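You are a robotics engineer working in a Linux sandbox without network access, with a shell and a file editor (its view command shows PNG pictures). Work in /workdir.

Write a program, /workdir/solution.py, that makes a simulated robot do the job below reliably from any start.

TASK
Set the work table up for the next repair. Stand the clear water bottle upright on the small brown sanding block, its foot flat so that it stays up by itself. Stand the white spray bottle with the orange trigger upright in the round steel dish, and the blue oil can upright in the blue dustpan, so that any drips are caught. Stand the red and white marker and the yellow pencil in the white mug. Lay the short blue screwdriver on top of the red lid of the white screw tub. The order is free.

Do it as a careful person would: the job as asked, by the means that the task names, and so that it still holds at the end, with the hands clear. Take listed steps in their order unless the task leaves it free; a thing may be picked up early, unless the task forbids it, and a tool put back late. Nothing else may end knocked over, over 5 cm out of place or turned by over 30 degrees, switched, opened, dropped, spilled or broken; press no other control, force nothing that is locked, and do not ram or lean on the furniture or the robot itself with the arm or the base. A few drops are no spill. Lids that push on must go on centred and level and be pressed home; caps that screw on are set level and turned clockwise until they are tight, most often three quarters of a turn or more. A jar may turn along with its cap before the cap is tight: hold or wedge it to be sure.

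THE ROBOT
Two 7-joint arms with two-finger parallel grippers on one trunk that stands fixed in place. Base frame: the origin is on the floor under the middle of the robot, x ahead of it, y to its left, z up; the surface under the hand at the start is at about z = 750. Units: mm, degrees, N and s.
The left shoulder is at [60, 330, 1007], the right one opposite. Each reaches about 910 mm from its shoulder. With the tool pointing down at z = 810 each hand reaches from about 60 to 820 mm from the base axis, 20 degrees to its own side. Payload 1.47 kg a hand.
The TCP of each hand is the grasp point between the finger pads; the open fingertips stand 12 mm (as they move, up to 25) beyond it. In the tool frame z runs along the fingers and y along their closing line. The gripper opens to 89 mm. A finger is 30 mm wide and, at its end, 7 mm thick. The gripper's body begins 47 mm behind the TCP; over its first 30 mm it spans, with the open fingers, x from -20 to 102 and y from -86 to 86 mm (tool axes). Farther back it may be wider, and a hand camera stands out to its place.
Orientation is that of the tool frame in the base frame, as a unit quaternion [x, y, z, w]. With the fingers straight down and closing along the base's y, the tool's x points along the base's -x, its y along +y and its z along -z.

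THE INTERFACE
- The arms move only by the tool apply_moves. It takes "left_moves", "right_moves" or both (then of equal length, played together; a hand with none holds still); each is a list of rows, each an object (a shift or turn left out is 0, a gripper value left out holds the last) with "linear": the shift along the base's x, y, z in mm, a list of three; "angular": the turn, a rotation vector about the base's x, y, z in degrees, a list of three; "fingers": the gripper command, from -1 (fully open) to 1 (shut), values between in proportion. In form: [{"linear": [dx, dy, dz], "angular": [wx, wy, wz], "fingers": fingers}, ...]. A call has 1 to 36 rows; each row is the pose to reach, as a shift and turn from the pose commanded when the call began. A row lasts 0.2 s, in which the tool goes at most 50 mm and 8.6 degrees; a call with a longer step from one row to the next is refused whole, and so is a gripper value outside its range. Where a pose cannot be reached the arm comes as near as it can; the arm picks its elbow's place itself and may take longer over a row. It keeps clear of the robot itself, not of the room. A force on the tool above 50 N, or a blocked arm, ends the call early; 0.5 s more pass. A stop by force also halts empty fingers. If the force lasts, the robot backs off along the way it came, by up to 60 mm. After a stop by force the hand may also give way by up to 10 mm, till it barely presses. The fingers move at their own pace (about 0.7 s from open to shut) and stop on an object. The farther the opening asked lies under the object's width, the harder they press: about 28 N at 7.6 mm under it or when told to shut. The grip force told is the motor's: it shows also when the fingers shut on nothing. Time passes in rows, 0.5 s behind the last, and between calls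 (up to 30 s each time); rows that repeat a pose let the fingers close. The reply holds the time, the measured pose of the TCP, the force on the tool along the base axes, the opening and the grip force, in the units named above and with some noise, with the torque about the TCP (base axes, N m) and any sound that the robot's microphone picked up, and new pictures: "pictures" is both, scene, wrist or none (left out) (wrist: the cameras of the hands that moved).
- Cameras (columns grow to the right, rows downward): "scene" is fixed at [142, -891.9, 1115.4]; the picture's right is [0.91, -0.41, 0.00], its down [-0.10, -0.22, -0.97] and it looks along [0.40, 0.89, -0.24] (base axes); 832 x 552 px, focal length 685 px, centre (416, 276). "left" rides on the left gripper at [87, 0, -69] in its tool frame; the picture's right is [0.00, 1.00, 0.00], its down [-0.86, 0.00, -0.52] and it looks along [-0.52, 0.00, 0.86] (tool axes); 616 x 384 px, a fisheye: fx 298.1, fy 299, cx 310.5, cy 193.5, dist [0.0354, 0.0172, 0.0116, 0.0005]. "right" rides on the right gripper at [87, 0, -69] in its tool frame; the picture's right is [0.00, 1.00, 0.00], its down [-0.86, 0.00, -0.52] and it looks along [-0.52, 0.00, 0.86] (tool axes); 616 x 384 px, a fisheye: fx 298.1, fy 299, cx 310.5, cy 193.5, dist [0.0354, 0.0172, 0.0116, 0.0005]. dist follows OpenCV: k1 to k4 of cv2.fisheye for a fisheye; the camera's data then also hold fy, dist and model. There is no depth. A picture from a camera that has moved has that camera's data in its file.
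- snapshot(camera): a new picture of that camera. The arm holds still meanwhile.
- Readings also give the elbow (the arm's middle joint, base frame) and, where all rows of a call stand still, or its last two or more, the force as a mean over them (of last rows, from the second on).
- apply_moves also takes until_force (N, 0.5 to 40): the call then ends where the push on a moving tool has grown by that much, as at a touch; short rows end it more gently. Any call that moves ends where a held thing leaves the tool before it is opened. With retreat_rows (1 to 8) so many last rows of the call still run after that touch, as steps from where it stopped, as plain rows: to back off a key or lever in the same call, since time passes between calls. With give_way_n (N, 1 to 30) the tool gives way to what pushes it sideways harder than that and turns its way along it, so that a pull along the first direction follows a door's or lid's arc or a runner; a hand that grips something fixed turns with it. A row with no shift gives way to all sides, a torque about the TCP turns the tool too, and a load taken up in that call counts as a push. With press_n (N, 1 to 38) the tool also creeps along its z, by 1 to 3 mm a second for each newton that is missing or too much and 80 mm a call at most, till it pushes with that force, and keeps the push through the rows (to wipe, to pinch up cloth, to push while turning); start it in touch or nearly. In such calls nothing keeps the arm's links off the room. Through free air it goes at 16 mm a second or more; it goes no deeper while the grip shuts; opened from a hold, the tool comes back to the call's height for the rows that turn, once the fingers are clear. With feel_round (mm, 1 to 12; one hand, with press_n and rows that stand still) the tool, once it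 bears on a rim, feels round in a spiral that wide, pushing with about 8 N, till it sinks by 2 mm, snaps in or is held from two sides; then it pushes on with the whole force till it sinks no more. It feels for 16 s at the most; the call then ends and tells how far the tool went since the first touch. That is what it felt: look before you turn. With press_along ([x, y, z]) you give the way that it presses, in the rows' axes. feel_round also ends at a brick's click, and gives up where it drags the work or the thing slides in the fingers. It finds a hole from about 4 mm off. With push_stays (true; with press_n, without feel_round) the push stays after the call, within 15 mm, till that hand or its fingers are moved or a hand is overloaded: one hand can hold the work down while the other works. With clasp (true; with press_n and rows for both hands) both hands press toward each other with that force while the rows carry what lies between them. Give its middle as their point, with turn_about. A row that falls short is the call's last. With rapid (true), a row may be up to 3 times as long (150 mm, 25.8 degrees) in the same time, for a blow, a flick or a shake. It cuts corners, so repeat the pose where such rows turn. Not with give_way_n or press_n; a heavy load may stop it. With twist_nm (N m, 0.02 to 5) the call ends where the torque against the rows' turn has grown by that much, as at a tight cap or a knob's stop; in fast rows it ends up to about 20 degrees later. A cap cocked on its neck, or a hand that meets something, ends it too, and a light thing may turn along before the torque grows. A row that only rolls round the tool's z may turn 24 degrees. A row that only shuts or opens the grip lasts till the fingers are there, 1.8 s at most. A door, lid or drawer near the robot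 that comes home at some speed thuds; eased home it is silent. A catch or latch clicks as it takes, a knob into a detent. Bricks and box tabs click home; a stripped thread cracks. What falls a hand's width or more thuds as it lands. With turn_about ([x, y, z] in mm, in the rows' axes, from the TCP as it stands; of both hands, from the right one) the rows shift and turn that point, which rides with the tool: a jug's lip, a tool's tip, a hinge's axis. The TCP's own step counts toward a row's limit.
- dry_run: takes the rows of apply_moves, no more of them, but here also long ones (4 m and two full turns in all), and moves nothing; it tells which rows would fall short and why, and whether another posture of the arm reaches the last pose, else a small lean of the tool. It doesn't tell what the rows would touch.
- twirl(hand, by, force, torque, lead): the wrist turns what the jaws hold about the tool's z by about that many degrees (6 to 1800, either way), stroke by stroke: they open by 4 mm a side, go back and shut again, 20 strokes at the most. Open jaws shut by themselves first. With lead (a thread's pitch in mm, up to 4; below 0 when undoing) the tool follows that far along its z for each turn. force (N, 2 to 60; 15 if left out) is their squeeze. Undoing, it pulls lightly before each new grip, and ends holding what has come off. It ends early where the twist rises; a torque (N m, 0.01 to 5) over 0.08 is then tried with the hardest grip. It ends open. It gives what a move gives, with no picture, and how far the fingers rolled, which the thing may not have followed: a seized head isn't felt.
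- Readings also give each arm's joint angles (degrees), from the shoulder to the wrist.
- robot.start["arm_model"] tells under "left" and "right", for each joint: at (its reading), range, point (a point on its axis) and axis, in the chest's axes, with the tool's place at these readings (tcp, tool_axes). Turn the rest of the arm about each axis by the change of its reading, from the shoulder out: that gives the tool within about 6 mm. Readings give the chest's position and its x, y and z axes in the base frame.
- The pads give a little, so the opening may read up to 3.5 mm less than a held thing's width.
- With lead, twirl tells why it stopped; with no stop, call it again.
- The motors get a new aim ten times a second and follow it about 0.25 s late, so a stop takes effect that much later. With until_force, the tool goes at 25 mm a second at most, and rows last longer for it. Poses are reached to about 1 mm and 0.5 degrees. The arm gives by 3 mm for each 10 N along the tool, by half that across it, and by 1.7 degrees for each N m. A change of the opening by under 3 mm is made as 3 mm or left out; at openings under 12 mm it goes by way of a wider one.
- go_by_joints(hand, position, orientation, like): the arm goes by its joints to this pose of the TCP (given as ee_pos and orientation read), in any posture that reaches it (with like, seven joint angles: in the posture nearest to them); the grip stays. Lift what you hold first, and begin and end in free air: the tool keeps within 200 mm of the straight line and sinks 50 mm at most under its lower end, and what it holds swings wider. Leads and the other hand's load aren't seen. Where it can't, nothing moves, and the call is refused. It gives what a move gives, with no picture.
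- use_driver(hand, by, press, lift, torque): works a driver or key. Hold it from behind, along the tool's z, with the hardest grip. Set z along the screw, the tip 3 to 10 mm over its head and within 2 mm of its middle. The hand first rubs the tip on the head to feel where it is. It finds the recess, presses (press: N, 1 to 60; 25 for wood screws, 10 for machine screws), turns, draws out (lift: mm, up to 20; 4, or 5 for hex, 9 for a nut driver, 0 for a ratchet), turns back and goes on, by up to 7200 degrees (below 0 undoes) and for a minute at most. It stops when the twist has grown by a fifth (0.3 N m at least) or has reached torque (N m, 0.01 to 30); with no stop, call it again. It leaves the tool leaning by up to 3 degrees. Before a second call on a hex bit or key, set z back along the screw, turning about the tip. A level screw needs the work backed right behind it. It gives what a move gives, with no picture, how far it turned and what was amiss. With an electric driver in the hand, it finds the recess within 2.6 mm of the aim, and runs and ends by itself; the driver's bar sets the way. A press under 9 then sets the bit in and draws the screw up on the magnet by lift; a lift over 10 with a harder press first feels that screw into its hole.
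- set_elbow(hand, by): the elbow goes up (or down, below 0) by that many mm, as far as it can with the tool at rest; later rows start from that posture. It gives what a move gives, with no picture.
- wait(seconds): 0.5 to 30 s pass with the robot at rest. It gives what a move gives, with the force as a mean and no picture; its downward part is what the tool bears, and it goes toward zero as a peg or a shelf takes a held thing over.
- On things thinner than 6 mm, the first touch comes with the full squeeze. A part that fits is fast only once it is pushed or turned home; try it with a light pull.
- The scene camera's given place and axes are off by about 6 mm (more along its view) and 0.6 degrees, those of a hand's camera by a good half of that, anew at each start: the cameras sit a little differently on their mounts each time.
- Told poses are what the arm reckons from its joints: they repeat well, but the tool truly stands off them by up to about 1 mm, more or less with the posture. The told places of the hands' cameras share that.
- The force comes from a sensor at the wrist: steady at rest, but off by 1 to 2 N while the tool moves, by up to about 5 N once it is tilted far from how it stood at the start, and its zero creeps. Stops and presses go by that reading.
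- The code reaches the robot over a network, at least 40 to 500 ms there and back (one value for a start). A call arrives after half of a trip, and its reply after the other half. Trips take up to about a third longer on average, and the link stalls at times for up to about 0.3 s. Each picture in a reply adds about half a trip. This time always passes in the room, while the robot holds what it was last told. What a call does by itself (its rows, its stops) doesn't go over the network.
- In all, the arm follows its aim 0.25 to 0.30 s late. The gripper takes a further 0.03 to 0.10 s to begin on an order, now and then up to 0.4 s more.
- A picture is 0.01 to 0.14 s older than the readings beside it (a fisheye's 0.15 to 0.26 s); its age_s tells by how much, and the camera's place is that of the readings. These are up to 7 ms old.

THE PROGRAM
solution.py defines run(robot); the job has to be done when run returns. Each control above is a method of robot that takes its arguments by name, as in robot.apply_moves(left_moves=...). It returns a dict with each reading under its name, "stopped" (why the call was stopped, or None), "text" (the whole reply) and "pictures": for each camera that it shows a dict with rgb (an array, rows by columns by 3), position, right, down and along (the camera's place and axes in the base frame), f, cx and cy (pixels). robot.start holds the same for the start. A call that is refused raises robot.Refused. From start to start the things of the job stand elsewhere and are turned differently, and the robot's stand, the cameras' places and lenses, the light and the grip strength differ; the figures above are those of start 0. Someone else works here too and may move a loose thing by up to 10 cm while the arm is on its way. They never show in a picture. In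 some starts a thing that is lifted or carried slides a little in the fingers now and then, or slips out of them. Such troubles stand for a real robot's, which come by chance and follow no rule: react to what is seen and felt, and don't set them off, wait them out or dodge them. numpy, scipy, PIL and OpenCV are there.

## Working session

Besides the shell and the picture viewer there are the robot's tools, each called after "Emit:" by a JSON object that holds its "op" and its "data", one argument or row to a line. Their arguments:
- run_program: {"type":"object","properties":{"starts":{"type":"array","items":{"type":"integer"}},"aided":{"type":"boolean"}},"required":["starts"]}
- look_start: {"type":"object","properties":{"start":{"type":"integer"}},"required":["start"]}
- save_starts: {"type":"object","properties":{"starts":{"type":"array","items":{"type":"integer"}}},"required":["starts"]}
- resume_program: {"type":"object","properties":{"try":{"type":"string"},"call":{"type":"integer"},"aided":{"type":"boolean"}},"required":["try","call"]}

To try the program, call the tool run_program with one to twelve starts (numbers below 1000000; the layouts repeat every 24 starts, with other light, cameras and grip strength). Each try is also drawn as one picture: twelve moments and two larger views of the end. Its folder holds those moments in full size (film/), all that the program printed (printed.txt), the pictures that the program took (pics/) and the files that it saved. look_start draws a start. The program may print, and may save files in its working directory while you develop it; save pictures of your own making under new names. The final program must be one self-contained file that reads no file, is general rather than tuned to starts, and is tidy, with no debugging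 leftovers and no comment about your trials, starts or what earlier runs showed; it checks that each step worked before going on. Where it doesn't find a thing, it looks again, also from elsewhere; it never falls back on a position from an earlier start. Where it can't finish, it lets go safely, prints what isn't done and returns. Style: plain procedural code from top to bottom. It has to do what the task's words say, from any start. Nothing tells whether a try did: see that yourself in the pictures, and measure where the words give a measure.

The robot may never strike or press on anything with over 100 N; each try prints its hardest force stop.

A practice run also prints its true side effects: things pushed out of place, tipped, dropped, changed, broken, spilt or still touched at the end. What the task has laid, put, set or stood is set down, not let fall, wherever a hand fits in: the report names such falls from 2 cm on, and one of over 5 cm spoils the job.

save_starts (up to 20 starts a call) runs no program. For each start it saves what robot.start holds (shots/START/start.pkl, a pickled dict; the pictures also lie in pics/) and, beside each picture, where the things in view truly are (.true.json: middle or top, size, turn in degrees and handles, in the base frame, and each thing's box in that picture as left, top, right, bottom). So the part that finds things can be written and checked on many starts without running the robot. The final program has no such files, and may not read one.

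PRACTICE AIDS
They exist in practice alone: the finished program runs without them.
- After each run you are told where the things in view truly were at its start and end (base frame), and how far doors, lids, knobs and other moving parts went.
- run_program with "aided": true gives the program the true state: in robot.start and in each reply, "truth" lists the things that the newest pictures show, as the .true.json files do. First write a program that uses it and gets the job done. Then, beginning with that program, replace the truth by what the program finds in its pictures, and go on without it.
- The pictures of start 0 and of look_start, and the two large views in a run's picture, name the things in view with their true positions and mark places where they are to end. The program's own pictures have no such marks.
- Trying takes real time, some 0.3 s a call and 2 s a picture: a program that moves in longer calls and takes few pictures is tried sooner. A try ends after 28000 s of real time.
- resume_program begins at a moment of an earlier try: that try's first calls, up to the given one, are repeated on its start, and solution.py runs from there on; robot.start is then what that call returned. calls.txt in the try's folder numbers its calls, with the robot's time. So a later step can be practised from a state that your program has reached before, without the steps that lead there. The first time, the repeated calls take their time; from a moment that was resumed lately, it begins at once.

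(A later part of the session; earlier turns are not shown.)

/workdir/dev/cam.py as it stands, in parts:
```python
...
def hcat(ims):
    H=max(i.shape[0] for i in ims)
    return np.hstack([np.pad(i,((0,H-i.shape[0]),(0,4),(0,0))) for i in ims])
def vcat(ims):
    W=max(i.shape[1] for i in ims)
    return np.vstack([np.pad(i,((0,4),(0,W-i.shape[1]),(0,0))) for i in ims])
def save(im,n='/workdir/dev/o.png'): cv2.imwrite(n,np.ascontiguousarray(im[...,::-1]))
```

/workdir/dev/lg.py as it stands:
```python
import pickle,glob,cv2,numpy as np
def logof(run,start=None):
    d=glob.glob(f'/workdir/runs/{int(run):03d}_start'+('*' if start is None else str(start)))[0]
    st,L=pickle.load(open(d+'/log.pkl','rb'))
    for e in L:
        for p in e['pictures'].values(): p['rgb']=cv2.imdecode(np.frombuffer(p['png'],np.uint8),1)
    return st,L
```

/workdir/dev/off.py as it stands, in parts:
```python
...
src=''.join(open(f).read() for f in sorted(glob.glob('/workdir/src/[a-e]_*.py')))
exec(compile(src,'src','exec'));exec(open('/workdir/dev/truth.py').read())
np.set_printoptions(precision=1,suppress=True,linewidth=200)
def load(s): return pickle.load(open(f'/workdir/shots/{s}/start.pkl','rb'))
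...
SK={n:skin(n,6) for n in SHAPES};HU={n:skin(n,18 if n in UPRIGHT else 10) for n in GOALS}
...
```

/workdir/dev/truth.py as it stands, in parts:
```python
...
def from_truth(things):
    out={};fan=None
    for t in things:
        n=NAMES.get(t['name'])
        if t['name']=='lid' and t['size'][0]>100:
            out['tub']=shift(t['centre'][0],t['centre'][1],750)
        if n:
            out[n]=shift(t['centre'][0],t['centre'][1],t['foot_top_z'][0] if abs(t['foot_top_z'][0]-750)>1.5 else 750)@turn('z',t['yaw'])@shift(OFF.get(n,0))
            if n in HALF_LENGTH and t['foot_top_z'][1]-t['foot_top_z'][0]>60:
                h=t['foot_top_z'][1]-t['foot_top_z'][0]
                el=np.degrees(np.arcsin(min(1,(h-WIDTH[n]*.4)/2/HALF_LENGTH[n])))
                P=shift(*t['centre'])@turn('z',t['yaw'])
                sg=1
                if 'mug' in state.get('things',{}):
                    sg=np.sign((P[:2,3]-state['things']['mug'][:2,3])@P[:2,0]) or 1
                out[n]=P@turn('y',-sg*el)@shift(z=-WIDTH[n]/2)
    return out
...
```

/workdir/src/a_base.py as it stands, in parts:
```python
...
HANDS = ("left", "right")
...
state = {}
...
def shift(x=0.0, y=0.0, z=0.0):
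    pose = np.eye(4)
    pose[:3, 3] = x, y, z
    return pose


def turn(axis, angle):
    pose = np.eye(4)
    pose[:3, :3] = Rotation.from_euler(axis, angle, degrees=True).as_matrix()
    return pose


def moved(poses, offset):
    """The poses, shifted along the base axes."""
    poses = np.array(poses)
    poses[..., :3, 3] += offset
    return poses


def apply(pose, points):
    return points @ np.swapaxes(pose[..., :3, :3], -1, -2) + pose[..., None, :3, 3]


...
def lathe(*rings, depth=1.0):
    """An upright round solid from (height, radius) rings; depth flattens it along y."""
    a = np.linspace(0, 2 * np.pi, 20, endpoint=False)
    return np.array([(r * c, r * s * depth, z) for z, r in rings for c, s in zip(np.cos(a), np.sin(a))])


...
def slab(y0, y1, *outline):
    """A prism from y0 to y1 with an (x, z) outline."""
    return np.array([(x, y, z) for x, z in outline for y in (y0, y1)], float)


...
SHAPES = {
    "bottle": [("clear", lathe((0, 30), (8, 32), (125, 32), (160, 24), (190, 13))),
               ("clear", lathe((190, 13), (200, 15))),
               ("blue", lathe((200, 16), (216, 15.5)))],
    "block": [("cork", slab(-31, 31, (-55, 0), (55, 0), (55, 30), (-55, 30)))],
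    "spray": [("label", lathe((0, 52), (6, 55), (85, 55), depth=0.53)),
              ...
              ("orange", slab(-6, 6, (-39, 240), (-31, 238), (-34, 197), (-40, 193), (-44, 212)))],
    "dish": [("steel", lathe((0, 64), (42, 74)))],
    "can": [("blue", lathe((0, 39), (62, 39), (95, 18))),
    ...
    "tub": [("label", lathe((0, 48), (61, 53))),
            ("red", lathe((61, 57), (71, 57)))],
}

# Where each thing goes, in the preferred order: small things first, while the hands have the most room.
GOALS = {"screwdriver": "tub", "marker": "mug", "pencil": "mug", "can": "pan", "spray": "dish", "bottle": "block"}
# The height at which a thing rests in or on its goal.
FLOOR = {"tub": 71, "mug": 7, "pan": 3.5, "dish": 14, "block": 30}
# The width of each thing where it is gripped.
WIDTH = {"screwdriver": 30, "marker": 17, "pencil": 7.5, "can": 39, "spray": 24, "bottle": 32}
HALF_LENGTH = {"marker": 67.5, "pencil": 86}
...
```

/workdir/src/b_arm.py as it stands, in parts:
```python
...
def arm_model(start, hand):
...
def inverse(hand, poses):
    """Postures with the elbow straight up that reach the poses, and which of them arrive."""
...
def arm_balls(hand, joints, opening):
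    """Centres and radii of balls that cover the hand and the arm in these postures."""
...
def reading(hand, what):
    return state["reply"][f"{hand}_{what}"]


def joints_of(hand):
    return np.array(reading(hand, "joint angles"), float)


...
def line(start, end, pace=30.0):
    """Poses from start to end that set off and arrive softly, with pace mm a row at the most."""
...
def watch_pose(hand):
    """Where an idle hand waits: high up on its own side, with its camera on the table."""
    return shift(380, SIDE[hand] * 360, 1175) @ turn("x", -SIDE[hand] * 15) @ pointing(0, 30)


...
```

```bash
cd /workdir
cat > src/c_see.py <<'E'
# ---------------------------------------------------------------- seeing

def project(view, points):
    """The pixels on which points in the base frame appear."""
    x, y, z = np.moveaxis((points - view["pose"][:3, 3]) @ view["pose"][:3, :3], -1, 0)
    off_axis = np.hypot(x, y) + 1e-9
    angle = np.minimum(np.arctan2(off_axis, z), 1.3)
    scale = angle * np.polyval([*view["dist"][::-1], 1], angle ** 2) / off_axis
    return np.stack([view["cx"] + view["f"] * x * scale, view["cy"] + view["fy"] * y * scale], -1).astype(np.float32)


def sample(image, pixels):
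    return cv2.remap(image, pixels, None, cv2.INTER_LINEAR)


def arms_mask(view):
    """Zero where the robot's own arms may cover the picture, one elsewhere."""
    mask = np.ones(view["rgb"].shape[:2], np.float32)
    ring = lathe((0, 1))
    for hand in HANDS:
        centres, radii = arm_balls(hand, joints_of(hand), reading(hand, "opening"))
        for centre, radius in zip(centres, radii + 1):
            ray = centre - view["pose"][:3, 3]
            if ray @ view["pose"][:3, 2] > radius + 3:
                across = np.linalg.svd(ray[None])[2][1:]
                cv2.fillConvexPoly(mask, project(view, centre + radius * ring[:, :2] @ across).astype(np.int32), 0)
    return mask


def make_view(hand, picture):
    pose = shift(*picture["position"])
    pose[:3, :3] = np.transpose([picture["right"], picture["down"], picture["along"]])
    view = dict(picture, hand=hand, told=pose, pose=pose @ state["mounts"][hand])
    view["open"] = arms_mask(view)
    return view


E
cat > dev/data.py <<'E'
from off import *
from cam import hcat,vcat,save
import os
RUNS=[(int(os.path.basename(d)[:3]),int(d.split('start')[1])) for d in sorted(glob.glob('/workdir/runs/*_start*')) if os.path.exists(d+'/log.pkl') and int(os.path.basename(d)[:3])>=5]
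def shots(run,start):
    """yields dict(i,hand,picture,reply,true,held,prev) for each hand picture"""
    st,L=logof(run,start);state.clear()
    state.update(arms={h:arm_model(st,h) for h in HANDS},skins=SK,hulls=HU,mounts={h:np.eye(4) for h in HANDS},things={},held=None)
    state['home']={h:inverse(h,watch_pose(h)[None])[0][0] for h in HANDS}
    rep=dict(st);true=from_truth(st.get('truth',[]));out=[]
    for h in HANDS: out.append(dict(i=-1,hand=h,picture=st['pictures'][h],reply=dict(rep),true=dict(true),held=None,raw=st.get('truth')))
    for i,e in enumerate(L):
        rep.update({k:v for k,v in e.items() if k!='pictures'})
        state['things']=true
        true=dict(true,**from_truth(e.get('truth',[])))
        for c,p in e['pictures'].items():
            if c in HANDS: out.append(dict(i=i,hand=c,picture=p,reply=dict(rep),true=dict(true),held=e['held'],raw=e.get('truth')))
    state['things']={}
    return out
def view_of(s):
    state['reply']=s['reply'];return make_view(s['hand'],s['picture'])
E
cd dev; python -c "
from data import *
print(RUNS)
ims=[]
for r,s in RUNS[-12:]:
    S=shots(r,s)
    for k in (2,6):
        v=view_of(S[k]);im=v['rgb'].copy()
        e=cv2.Canny((v['open']*255).astype(np.uint8),50,100)>0;im[e]=(0,255,0)
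        ims.append(cv2.resize(im,None,fx=.78,fy=.78,interpolation=cv2.INTER_AREA))
save(vcat([hcat(ims[k:k+4]) for k in range(0,24,4)]))
"
```

```text
[(5, 2), (6, 0), (6, 1), (6, 3), (6, 4), (6, 5), (6, 6), (7, 10), (7, 11), (7, 12), (7, 13), (7, 14), (7, 15), (7, 16), (7, 17), (7, 18), (7, 19), (7, 8), (7, 9)]
```

View /workdir/dev/o.png

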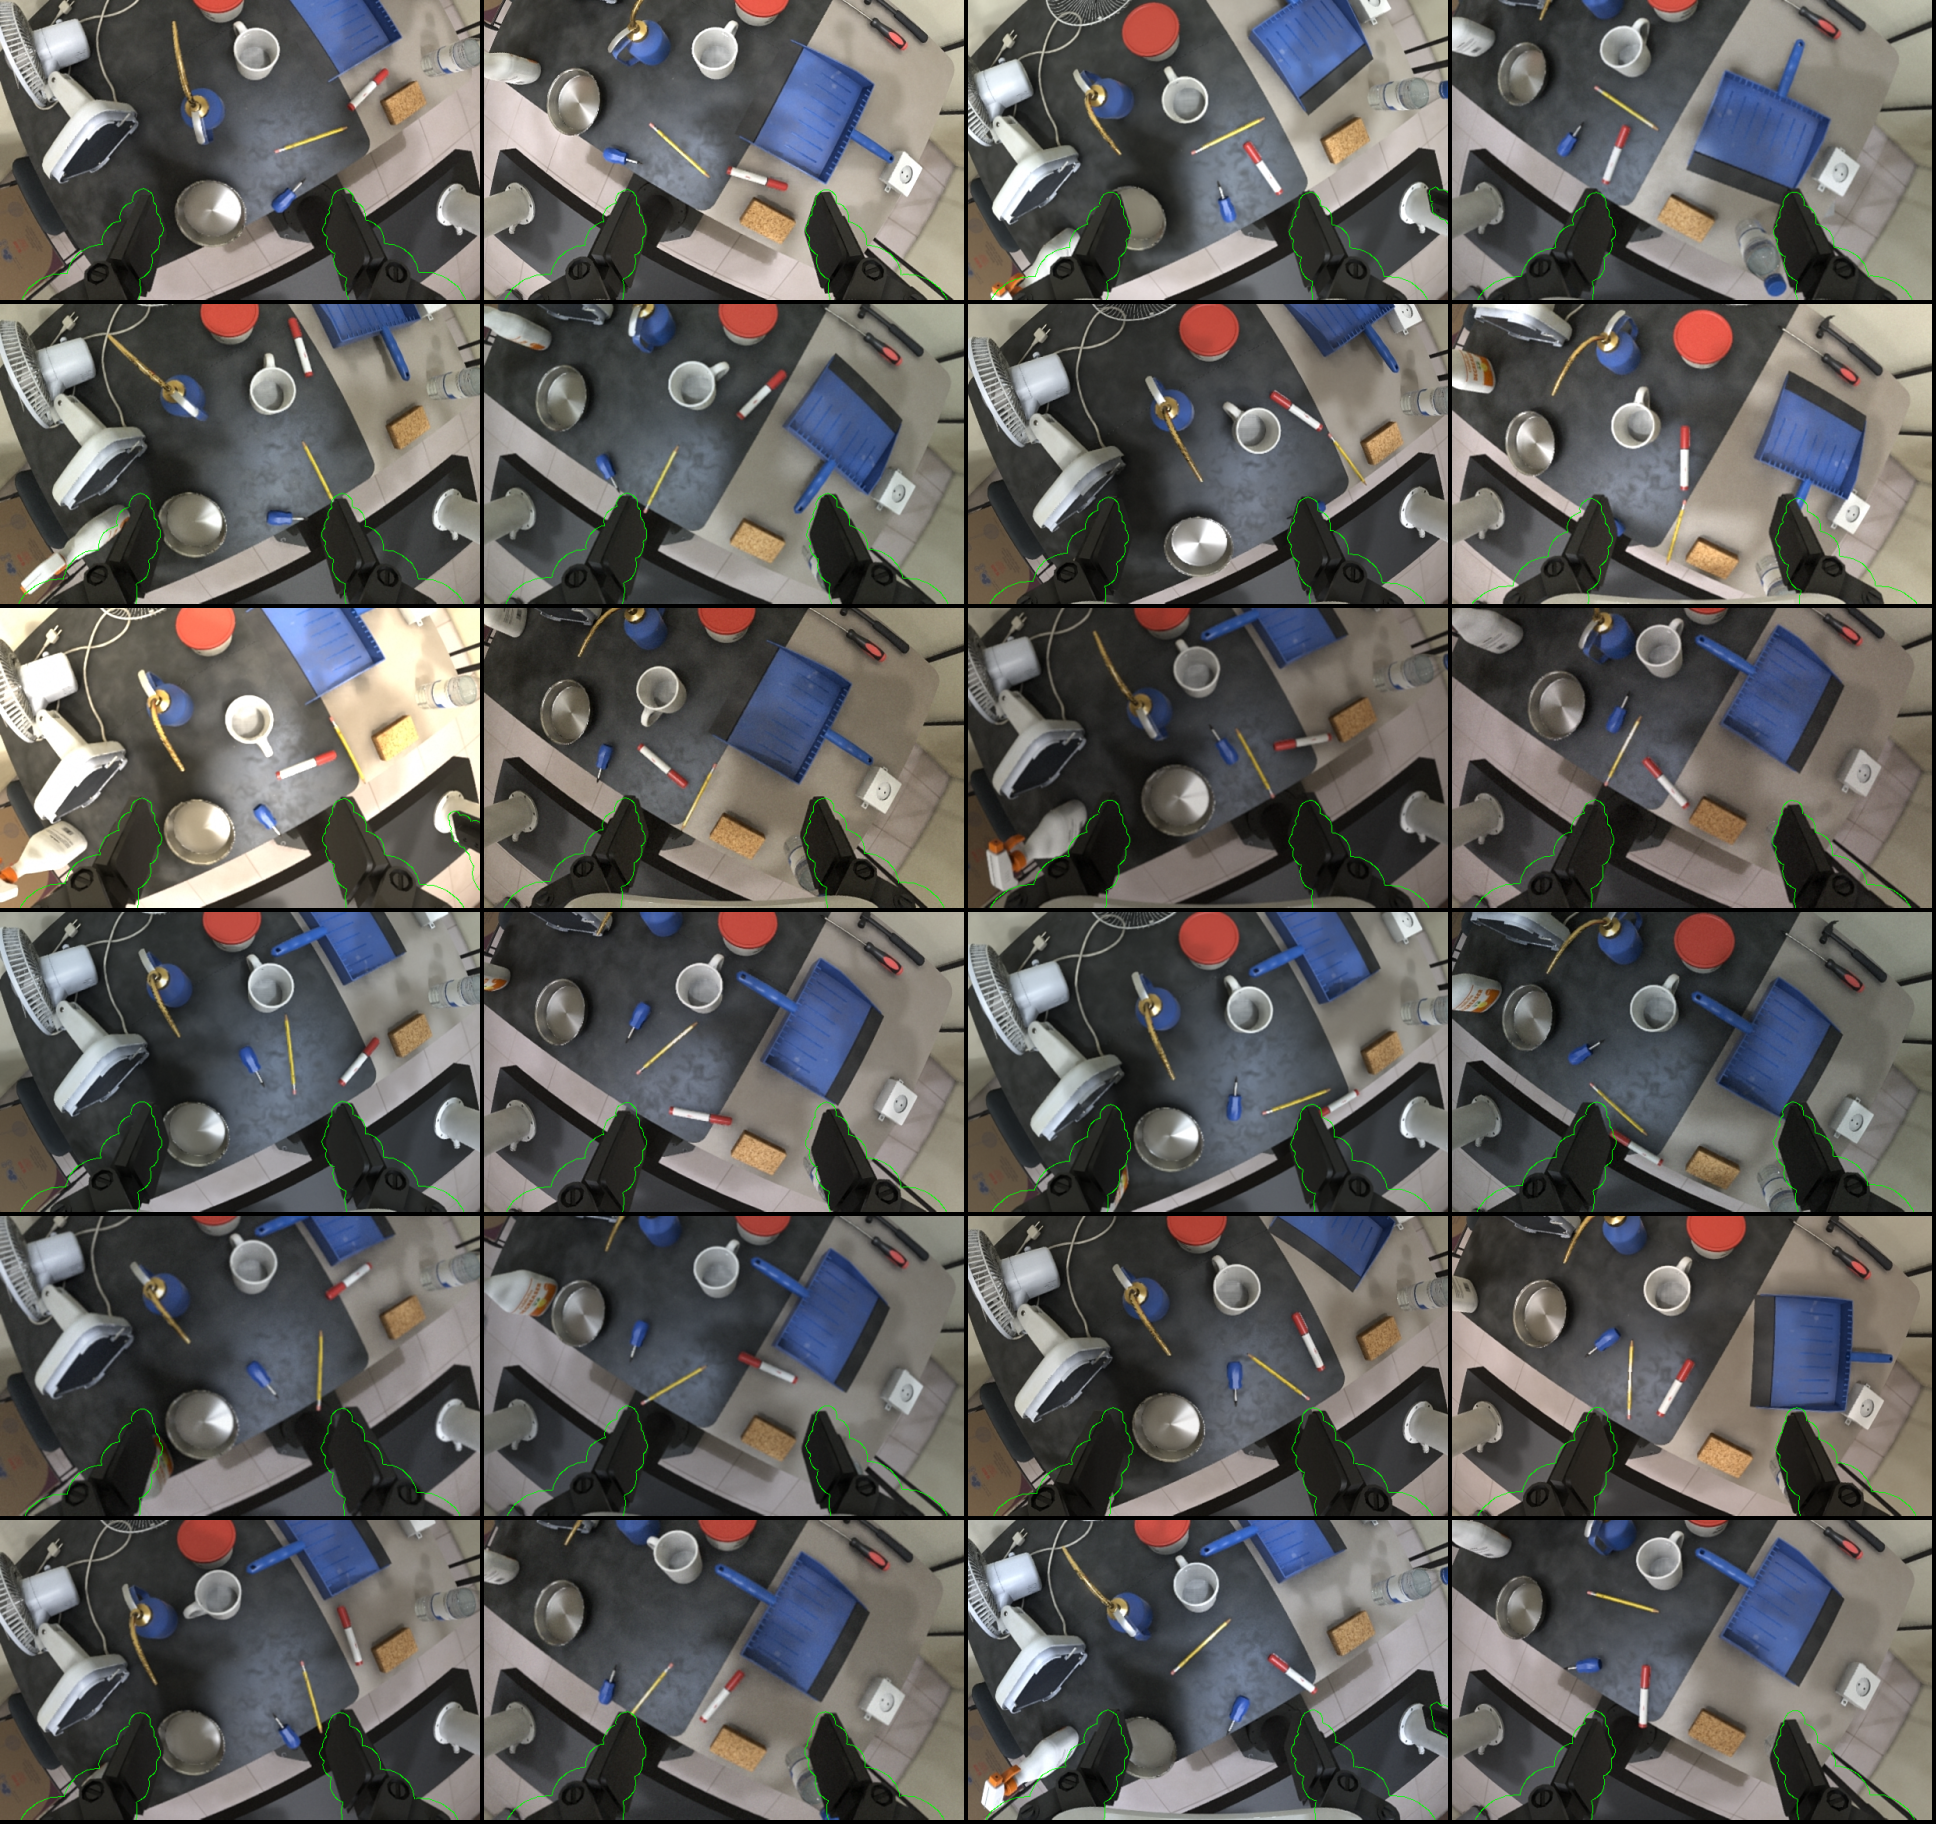

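```bash
cd /workdir/dev; cat > carve.py <<'E'
from data import *
g=np.stack(np.meshgrid(np.arange(540,1080,5.),np.arange(220,600,5.),np.arange(752,1040,5.),indexing='ij'),-1)
P=g.reshape(-1,g.shape[1]*g.shape[2],3)
seen=np.zeros(P.shape[:2]);dark=np.zeros(P.shape[:2]);n=0
for r,s in RUNS:
    S=shots(r,s);off=S[5]['true']['tub'][:3,3]-[760,-10,750]
    for x in S:
        if x['i']>17 and x['i']%3: continue
        v=view_of(x);G=cv2.GaussianBlur(v['rgb'].astype(np.float32).mean(-1),(0,0),.8)
        c=project(v,(np.array([[[740,380,850.]]])+off))[0,0]
        if not(0<c[0]<616 and 0<c[1]<384): continue
        t=sample(G,project(v,np.array([[[x_,y_,750.] for x_ in (500,540,700,760) for y_ in (230,250,560,600)]])+off));t=t[t>0]
        if len(t)<3: continue
        uv=project(v,P+off);o=sample(v['open'],uv)>.99;b=sample(G,uv)
        seen+=o;dark+=o&(b<np.median(t)*1.35);n+=1
print(n)
F=(dark/np.maximum(seen,1)).reshape(g.shape[:3]);ok=seen.reshape(g.shape[:3])>12
np.save('/tmp/fan.npy',np.where(ok,F,1))
E
python carve.py; cat > carve2.py <<'E'
from data import *
F=np.load('/tmp/fan.npy')
def pan(A,x0,y0):
    im=cv2.resize((255*np.clip(1-A/.3,0,1)).astype(np.uint8).T[::-1],None,fx=8,fy=8,interpolation=cv2.INTER_NEAREST);im=np.dstack([im]*3);H=im.shape[0]
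    for v in range(0,1200,50):
        x=int((v-x0)/5*8+4);y=H-int((v-y0)/5*8+4)
        cv2.line(im,(x,0),(x,H),(0,160,0),1);cv2.putText(im,str(v),(x,12),0,.45,(255,255,0),1);cv2.line(im,(0,y),(2000,y),(0,160,0),1);cv2.putText(im,str(v),(0,y),0,.45,(255,255,0),1)
    return im
save(vcat([hcat([pan(F.min(2),540,220),pan(F[:,:,12:].min(2),540,220)]),hcat([pan(F.min(1),540,752),pan(F[:30].min(0),220,752)])]))
E
python carve2.py
```

```text
179
```

View /workdir/dev/o.png

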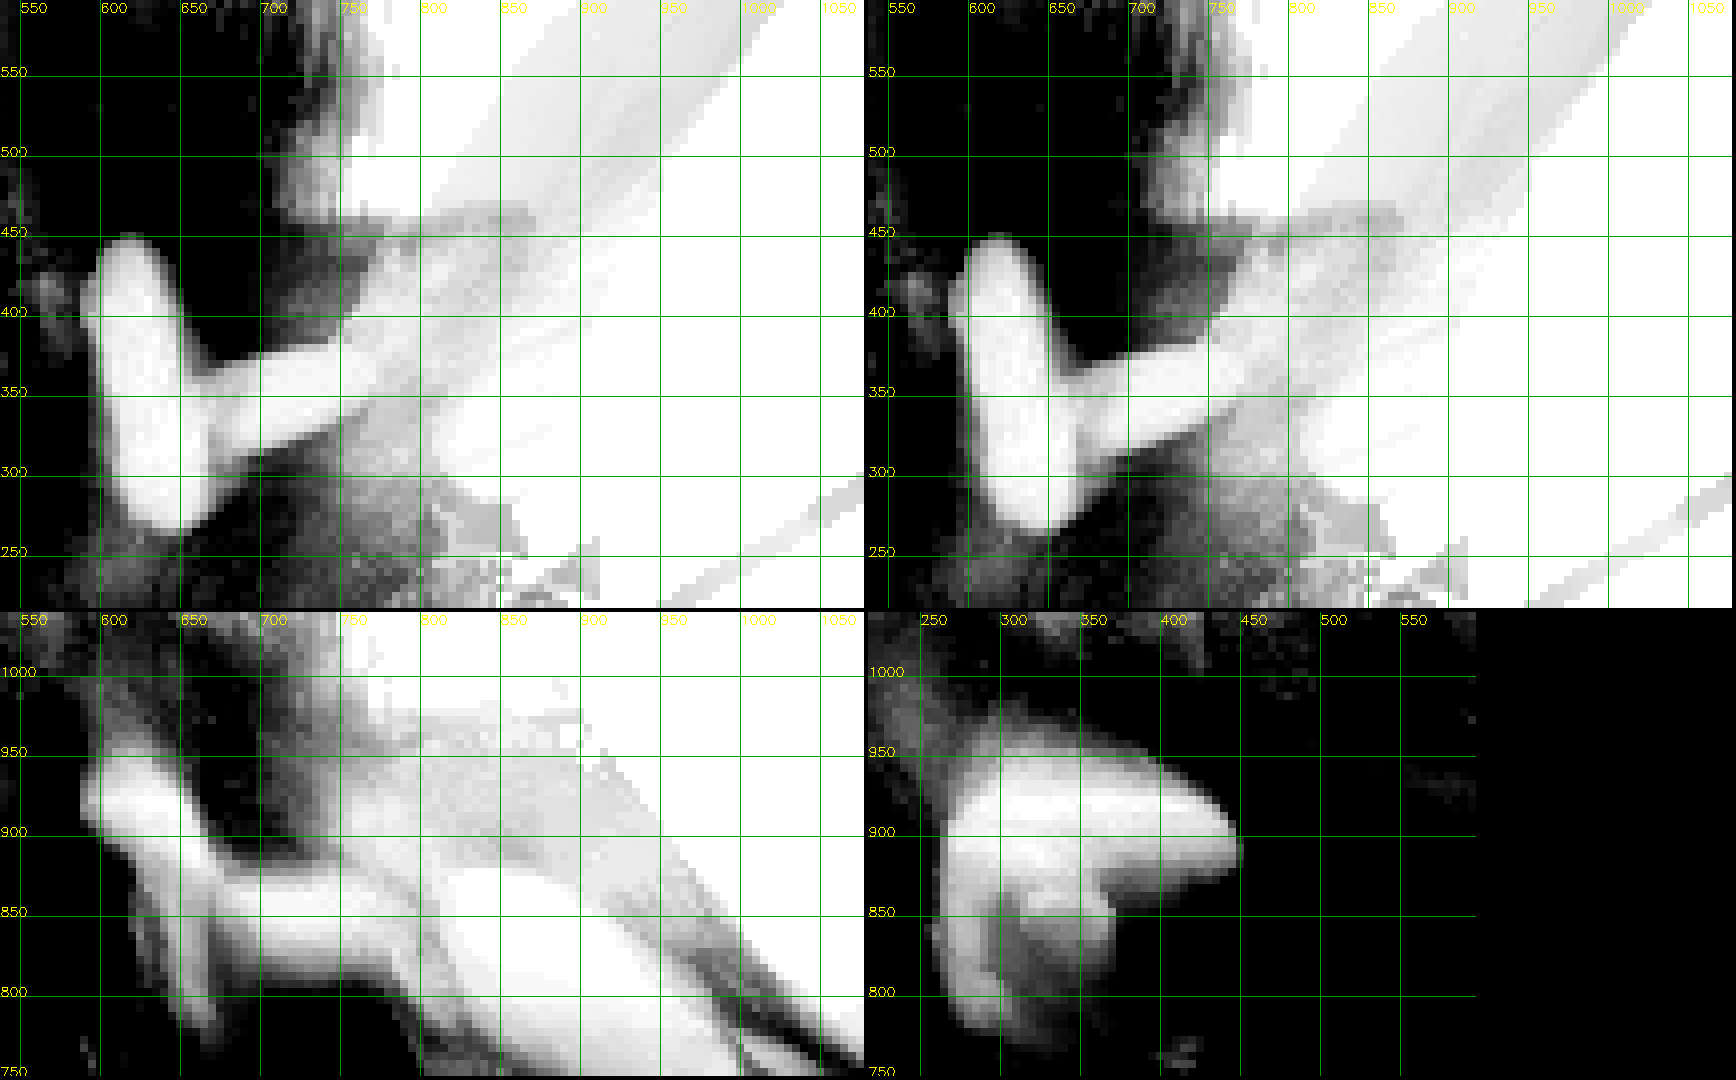

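```bash
cd /workdir; python - <<'E'
s=open('src/a_base.py').read()
s=s.replace('''            ("red", lathe((61, 57), (71, 57)))],
}''','''            ("red", lathe((61, 57), (71, 57)))],
    "fan": [("white", np.array([(x, y * side, 90 + z * up) for side in (-1, 1) for up in (-1, 1)
                                for x, a, b in ((-2, 92, 90), (28, 92, 90), (45, 70, 70)) for y, z in ((a, b - 30), (a - 30, b))])),
            ("white", np.array([(x, y + dy * half, 90 + dz * half) for x, y, half in ((45, -22, 34), (190, 0, 20))
                                for dy in (-1, 1) for dz in (-1, 1)])),
            ("white", apply(shift(240, 20, 95) @ turn("z", -13) @ turn("y", 0) @ turn("x", 90), lathe((0, 48), (85, 40)))),
            ("white", apply(shift(240, 20, 95) @ turn("z", -13) @ turn("y", 0) @ turn("x", 90), lathe((-60, 98), (-25, 98), (0, 55))))],
    "socket": [("white", slab(-40, 40, (-40, 0), (40, 0), (40, 45), (-40, 45)))],
}''')
s=s.replace('''"dish": [("steel", lathe((0, 64), (42, 74)))],''','''"dish": [("other", lathe((0, 62), (39, 71))),
             ("steel", lathe((39, 74), (42, 74)))],''')
open('src/a_base.py','w').write(s)
E
cat >> src/c_see.py <<'E'
def silhouette(part, eye, spacing):
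    """Points along the outline of a convex part as seen from the eye, and their outward normals."""
    toward = part.mean(0) - eye
    across = np.cross(toward, (0.48, 0.6, 0.64))
    flat = (part - eye) @ np.array([across, np.cross(toward, across) / np.linalg.norm(toward), toward]).T
    corners = part[cv2.convexHull((flat[:, :2] / np.maximum(flat[:, 2:], 1)).astype(np.float32), returnPoints=False)[:, 0]]
    edges = np.roll(corners, -1, 0) - corners
    normals = np.cross(edges, corners - eye)
    sizes = np.linalg.norm(normals, axis=1) + 1e-9
    ends = np.cumsum(sizes / np.sum((corners + edges / 2 - eye) ** 2, 1))
    marks = np.arange(spacing / 2, ends[-1], spacing)
    side = np.searchsorted(ends, marks)
    share = 1 - (ends[side] - marks) / np.diff(ends, prepend=0)[side]
    return corners[side] + share[:, None] * edges[side], (normals / sizes[:, None])[side]


def entry(planes, eye, points):
    """How far along the rays from the eye to the points each enters a convex part; infinite where it misses."""
    start = planes[:, :3] @ eye + planes[:, 3]
    slope = (points - eye) @ planes[:, :3].T + 1e-12
    shares = -start / slope
    first, last = np.where(slope < 0, shares, 0).max(1), np.where(slope > 0, shares, np.inf).min(1)
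    return np.where(first < last, first, np.inf)


def outline(view, name, pose, others):
    """The visible edges of a thing in this pose: points, outward normals and the index of each one's colour."""
    eye = view["pose"][:3, 3]
    middle, radius = state["bounds"][name]
    reach = max(np.linalg.norm(apply(pose, middle[None])[0] - eye), radius)
    pieces = [(*silhouette(apply(pose, part), eye, np.clip(radius / reach / 14, 0.008, 0.03)), COLOURS.index(colour))
              for colour, part in SHAPES[name] if colour in COLOURS]
    points, normals = (np.vstack([piece[i] for piece in pieces]) for i in (0, 1))
    colours = np.concatenate([[piece[2]] * len(piece[0]) for piece in pieces]).astype(int)
    beside = points + normals * np.linalg.norm(points - eye, axis=1, keepdims=True) * 2 / view["f"]
    keep = sample(view["open"], project(view, beside[None]))[0] > 0.99
    rays = (beside - eye) / np.linalg.norm(beside - eye, axis=1, keepdims=True)
    for other, place in {**others, name: pose}.items():
        inward = np.linalg.inv(place)
        middle, radius = state["bounds"][other]
        near = np.flatnonzero(keep & (np.linalg.norm(np.cross(rays, apply(place, middle[None]) - eye), axis=1) < radius))
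        for (colour, _), planes in zip(SHAPES[other], state["planes"][other]) if len(near) else ():
            depth = entry(planes, apply(inward, eye[None])[0], apply(inward, beside[near]))
            alike = colours[near] == (COLOURS.index(colour) if colour in COLOURS else -1)
            keep[near] &= depth >= np.where(alike, np.inf, 1)
    return points[keep], normals[keep], colours[keep]


def prepare_shapes():
    corners = {name: np.vstack([part for _, part in parts]) for name, parts in SHAPES.items()}
    middles = {name: (points.min(0) + points.max(0)) / 2 for name, points in corners.items()}
    state["bounds"] = {name: (middles[name], np.linalg.norm(corners[name] - middles[name], axis=1).max()) for name in SHAPES}
    state["planes"] = {name: [np.unique(ConvexHull(part).equations.round(4), axis=0) for _, part in parts]
                       for name, parts in SHAPES.items()}


E
python - <<'E'
s=open('/workdir/src/c_see.py').read()
s=s.replace('''def project(view''','''COLOURS = ("blue", "red", "orange", "cork", "brass", "yellow", "white", "steel")


def project(view''',1)
open('/workdir/src/c_see.py','w').write(s)
s=open('/workdir/dev/truth.py').read()
s=s.replace('''            out['tub']=shift(t['centre'][0],t['centre'][1],750)
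''','''            out['tub']=shift(t['centre'][0],t['centre'][1],750)
            o=np.round((out['tub'][:3,3]-[760,-10,750])/50)*50
            out['fan']=moved(shift(606,353,750)@turn('z',5),o);out['socket']=moved(shift(565,-475,750),o)
''')
open('/workdir/dev/truth.py','w').write(s)
s=open('/workdir/dev/data.py').read()
s=s.replace("things={},held=None)","things={},held=None);prepare_shapes()")
s+='''
PAL=[(0,255,255),(255,255,255),(0,255,0),(255,0,255),(255,0,0),(0,0,255),(255,0,255),(255,128,0)]
def overlay(v,things,z=2,names=None):
    im=cv2.resize(v['rgb'],None,fx=z,fy=z,interpolation=cv2.INTER_CUBIC)
    for n,P in things.items():
        if names and n not in names: continue
        p,m,c=outline(v,n,P,things)
        for (x,y),k in zip(project(v,p),c): cv2.circle(im,(int((x+.5)*z),int((y+.5)*z)),1,PAL[k%8],-1)
    return im
'''
open('/workdir/dev/data.py','w').write(s)
E
cd dev; python -c "
from data import *
S=shots(7,13);ims=[]
for k in (0,3,4,7):
    v=view_of(S[k]);t=time.time();ims.append(overlay(v,S[5]['true'],1.6));print(time.time()-t)
save(vcat([hcat(ims[:2]),hcat(ims[2:])]))
"
```

```text
0.08188533782958984
0.06885457038879395
0.043523311614990234
0.04298281669616699
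```

View /workdir/dev/o.png

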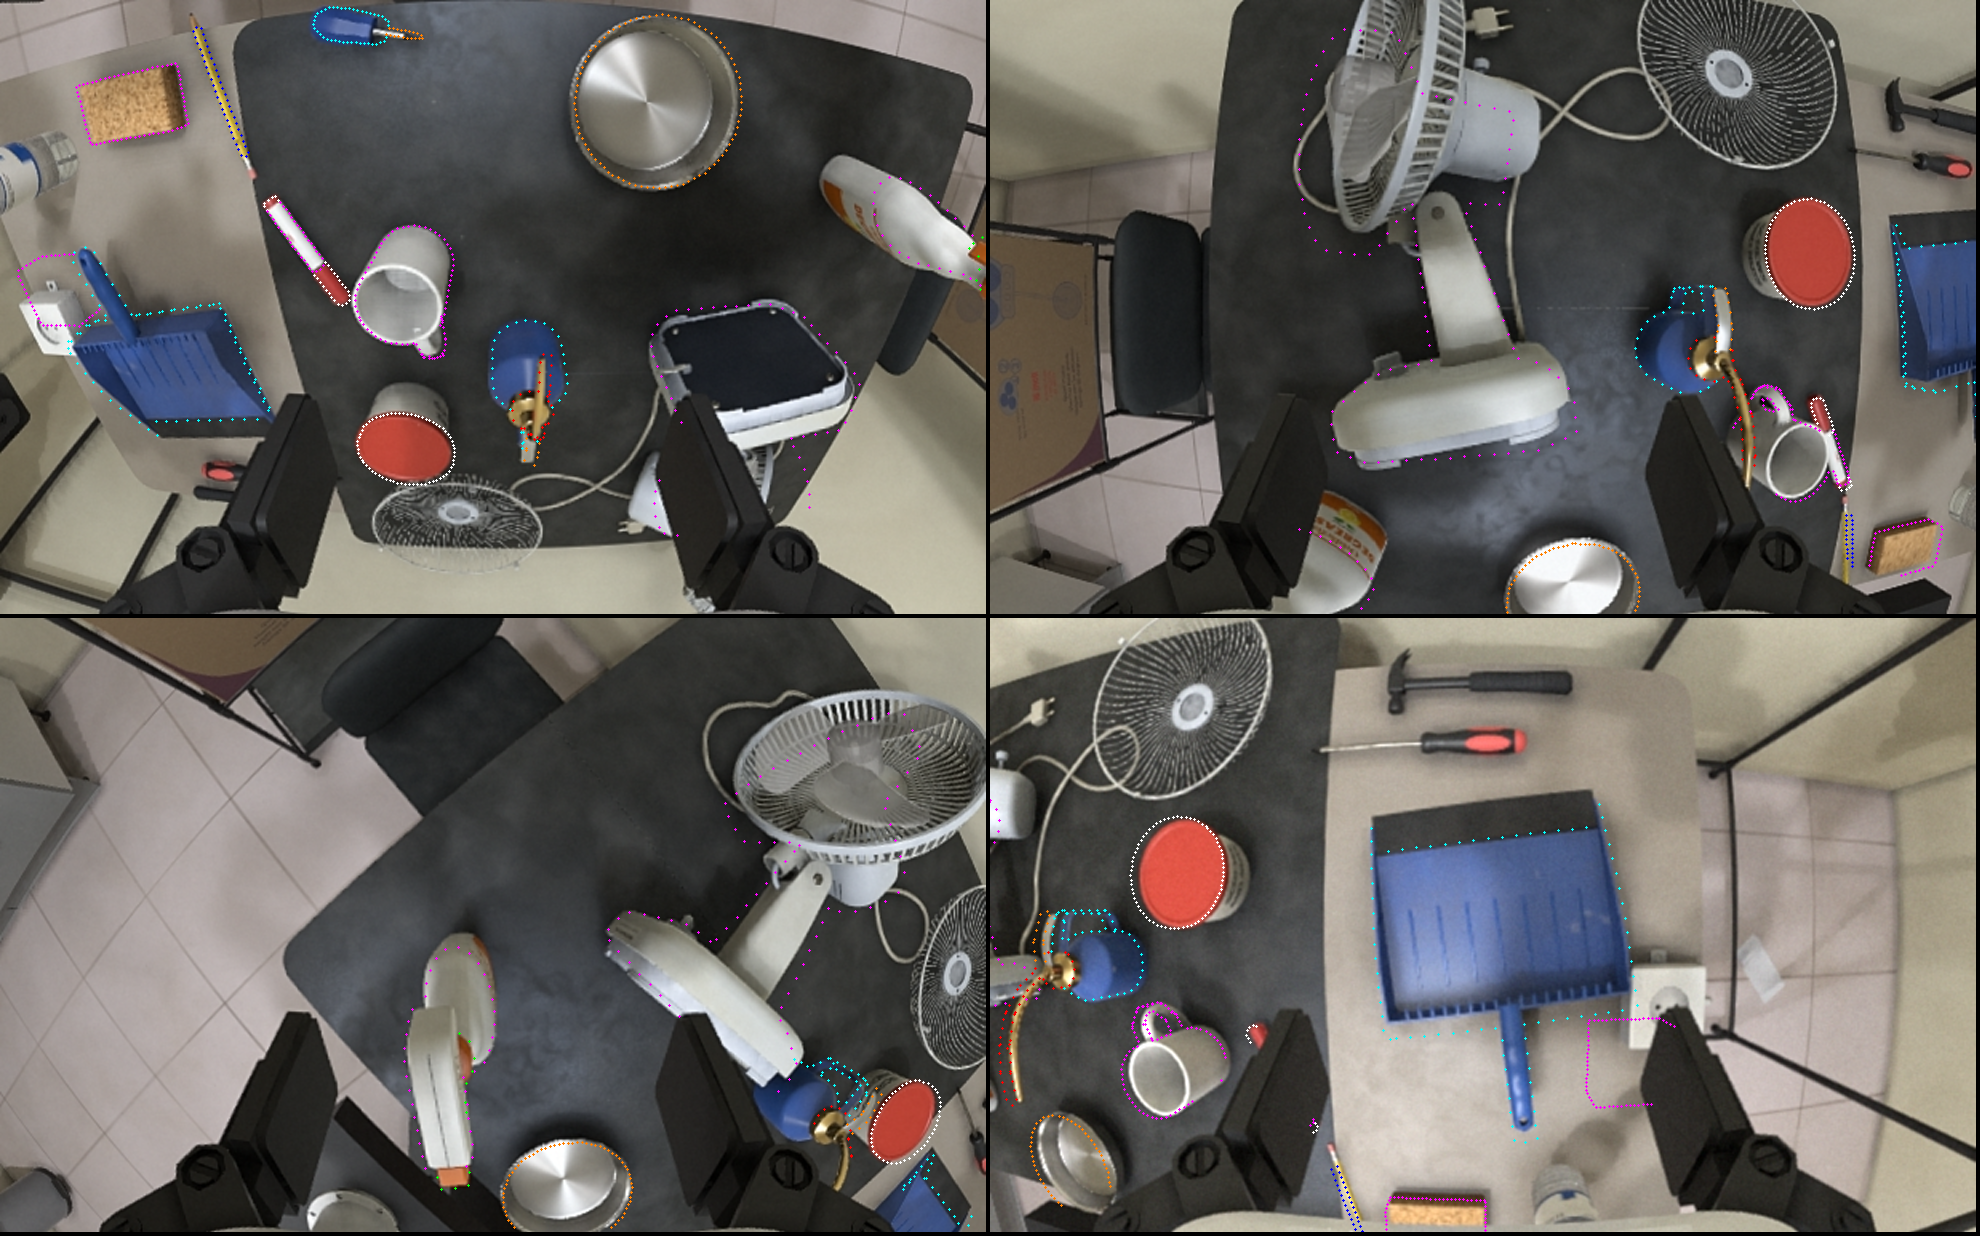

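```bash
cd /workdir; python - <<'E'
s=open('/workdir/src/c_see.py').read()
s=s.replace('''COLOURS = ("blue", "red", "orange", "cork", "brass", "yellow", "white", "steel")
''','''# The middle and half width of the hue of each strong colour, and the saturation from which it counts in full.
HUES = {"blue": (222, 16, 0.48), "red": (2, 12, 0.5), "orange": (22, 11, 0.62), "cork": (32, 10, 0.42),
        "brass": (40, 12, 0.48), "yellow": (50, 10, 0.5)}
COLOURS = (*HUES, "white", "steel")


def ramp(values, low, high):
    return np.clip((values - low) / (high - low), 0, 1)


def colour_maps(rgb):
    """The picture's smoothed logarithm, and for each colour how well each pixel matches it."""
    picture = cv2.GaussianBlur(rgb.astype(np.float32), (0, 0), 0.7) + 4
    logs = np.log(picture)
    tints = logs - logs.mean(-1, keepdims=True)
    greys = (np.abs(tints).max(-1) < 0.2) & (picture.min(-1) > 40) & (picture.max(-1) < 250)
    hue, saturation, value = cv2.split(cv2.cvtColor(picture / np.exp(np.median(tints[greys], 0)), cv2.COLOR_RGB2HSV))
    maps = [ramp(np.abs((hue - middle + 180) % 360 - 180), half + 7, half) * ramp(saturation, full - 0.2, full)
            * ramp(value, 22, 42) for middle, half, full in HUES.values()]
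    bright = np.percentile(value, 97)
    plain = ramp(saturation, 0.36, 0.24)
    maps += [plain * ramp(value, 0.25 * bright, 0.6 * bright), plain * ramp(value, 0.12 * bright, 0.45 * bright)]
    return np.log(picture + 12), np.array(maps, np.float32)
''')
s=s.replace('''    view["open"] = arms_mask(view)
''','''    view["open"] = arms_mask(view)
    view["logs"], view["maps"] = colour_maps(picture["rgb"])
''')
s=s.replace('''def prepare_shapes''','''def find_edges(view, points, normals, colours, reach):
    """How many mm along its normal the picture's edge lies from each point, how clear it is, and a pixel's size there."""
    pixel = np.linalg.norm(points - view["pose"][:3, 3], axis=1) / view["f"]
    width = np.maximum(reach / pixel, 1.5)
    half = int(min(2 * width.max(), 40)) + 3
    steps = np.arange(-half, half + 1.0)
    pixels = project(view, points[:, None] + (pixel[:, None] * steps)[..., None] * normals[:, None])
    logs, match = sample(view["logs"], pixels), np.zeros(pixels.shape[:2], np.float32)
    for colour in np.unique(colours):
        match[colours == colour] = sample(view["maps"][colour], pixels[colours == colour])
    contrast = np.linalg.norm(logs[:, 3:-1] - logs[:, 1:-3], axis=2) * (sample(view["open"], pixels[:, 4:]) > 0.99)
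    fits = match[:, :-4] * (1 - np.where(colours < len(HUES), 1, 0.6)[:, None] * match[:, 4:])
    steps = steps[2:-2]
    weights = (fits * contrast) ** 2 * np.exp(-(steps / width[:, None]) ** 2 / 2)
    peaks = steps[weights.argmax(1)]
    close = np.abs(steps - peaks[:, None]) < 2.5
    weights = close * contrast ** 2 + 1e-9
    offsets = (weights * steps).sum(1) / weights.sum(1)
    clarity = ramp((fits * ramp(contrast, 0.05, 0.3) * close).max(1), 0.1, 0.45) * np.exp(-(offsets / width) ** 2 / 4)
    return offsets * pixel, clarity, pixel


def nudge(pose, twist, centre):
    """The pose after a small shift and a small turn about a centre, both in base axes."""
    change = shift(*(centre + twist[:3]))
    change[:3, :3] = Rotation.from_rotvec(twist[3:], degrees=True).as_matrix()
    return change @ shift(*-centre) @ pose


def effect(points, normals, centre):
    """How far a shift and a turn about a centre move outline points along their normals."""
    return np.hstack([normals, np.radians(np.cross(points - centre, normals))])


def prepare_shapes''')
open('/workdir/src/c_see.py','w').write(s)
E
cat >> dev/data.py <<'E'
def true_mounts(S):
    "camera mounts from true poses"
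    for h in HANDS:
        xs=[x for x in S if x['hand']==h and x['i']<17];V=[view_of(x) for x in xs]
        for reach in (8,8,5,3,2,2):
            A=[];b=[]
            for v,x in zip(V,xs):
                T=S[7]['true'];T={k:T[k] for k in T if k!='socket'}
                for n in ('tub','block','marker','pencil','mug','can','screwdriver','dish','bottle'):
                    p,m,c=outline(v,n,T[n],T)
                    if len(p)<3: continue
                    d,w,px=find_edges(v,p,m,c,reach);J=-effect(p,m,v['pose'][:3,3]);R=v['pose'][:3,:3]
                    J=np.hstack([J[:,:3]@R,J[:,3:]@R]);A.append(J*(w/px)[:,None]);b.append(d*w/px)
            t=np.linalg.lstsq(np.vstack(A),np.concatenate(b),rcond=None)[0]
            D=shift(*t[:3]);D[:3,:3]=Rotation.from_rotvec(t[3:],degrees=True).as_matrix()
            state['mounts'][h]=state['mounts'][h]@D
            for v in V: v['pose']=v['told']@state['mounts'][h]
    return {h:state['mounts'][h].copy() for h in HANDS}
def mounts_of(r,s,S):
    f=f'/tmp/mount_{r}_{s}.pkl'
    if not os.path.exists(f): pickle.dump(true_mounts(S),open(f,'wb'))
    state['mounts']=pickle.load(open(f,'rb'));return state['mounts']
def mstr(M): return str(M[:3,3].round(1))+str((Rotation.from_matrix(M[:3,:3]).as_rotvec(degrees=True)*10).round(1))
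E
cd dev; python -c "
from data import *
for r,s in RUNS:
    S=shots(r,s);M=mounts_of(r,s,S);print(s,*[mstr(M[h]) for h in HANDS])
"
```

```text
2 [-1.1  2.6 -0.5][ 1.7  1.5 -1.5] [ 0.9 -2.6  7. ][-6.9 -0.8 -1.1]
0 [-0.1 -1.3 -1.7][0.6 3.1 0.3] [1.3 1.6 4.8][-0.4 -3.3  1.5]
1 [ 0.4 -0.3 -0.7][-4.6 -1.9  0.7] [ 0.7  1.1 -4.1][-1.3  0.3  3.2]
3 [ 3.6 -3.4  7. ][-7.9 -1.6 -0.9] [ 0.4  2.9 -0.6][-2.2 -1.4  2.2]
4 [ 1.2 -2.5  0.3][-4.1  1.2 -1.6] [ 4.2  0.  -4.2][-0.1 -3.2  1.9]
5 [-1.2 -2.  -1. ][-2.1  2.3 -0.7] [1.1 2.4 0.4][ 2.7 -3.7  0.5]
6 [-5.6  1.6  1.8][ 1.3  3.6 -0.4] [-0.6  4.4  9.5][1.1 3.1 1.9]
10 [-1.2  0.9  0.8][ 1.7 -3.6 -1.3] [-0.   0.1 -1.5][-1.6  1.9 -4.2]
11 [-2.4 -1.3 -1.4][-5.3  6.  -1.7] [2.  2.6 2.3][ 0.3 -1.8 -1.3]
12 [-0.8 -3.  -4. ][-3.   1.3 -2.2] [1.6 0.9 3.2][-4.4 -2.5  4.5]
13 [ 0.2 -3.5 -2. ][-6.8  0.7 -1. ] [  1.1  -0.3 -12.9][-1.2  0.9  1.2]
14 [-0.1  2.1  5.7][-1.7  1.8 -1.4] [ 2.2  1.7 -7.9][ 1.7 -1.5 -1.9]
15 [-0.3  5.8  2.2][ 1.1  3.5 -2.1] [ 1.  -0.5  1. ][ 2.1  0.4 -1.6]
16 [-1.5 -1.1 -3.1][-1.3 -4.3 -4.2] [ 0.3 -0.9  4.9][ 1.7 -1.   5. ]
17 [-0.2 -3.8  0.5][-5.8  2.1 -0.1] [0.  3.5 5.6][1.5 3.2 0.4]
18 [-0.4  3.5 10.6][ 2.9  1.2 -1.1] [ 1.2 -0.8 -6.5][ 3.   0.1 -3.7]
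19 [1.2 0.8 8.1][ 1.3 -0.4 -1.6] [ 2.  -1.4  6.9][-1.2 -0.8  1.6]
8 [-2.6  1.6  2.1][-2.4  1.9 -0.5] [1.1 1.8 3.4][-1.7 -0.4 -6.1]
9 [ 1.7  2.3 -8.8][ 1.9  0.8 -1.3] [ 2.3 -1.2 -3.8][ 3.9  0.9 -4.5]
```

```bash
cd /workdir/dev; cat >> data.py <<'E'
CP=np.array([(40,80,255),(255,0,0),(255,120,0),(150,90,40),(170,160,60),(255,255,0),(255,255,255),(0,0,0)],np.float32)
def classim(v,ks=range(7)):
    m=v['maps'][list(ks)];k=m.argmax(0);return (CP[list(ks)][k]*m.max(0)[...,None]).astype(np.uint8)
E
python -c "
from data import *
ims=[]
for r,s,k in ((7,14,2),(7,15,2),(7,17,6),(7,8,6),(7,18,2),(7,12,6)):
    S=shots(r,s);v=view_of(S[k]);ims.append(hcat([v['rgb'],classim(v),np.dstack([(v['maps'][7]*255).astype(np.uint8)]*3)]))
save(vcat(ims)[::1])
"
```

```text
(no output)
```

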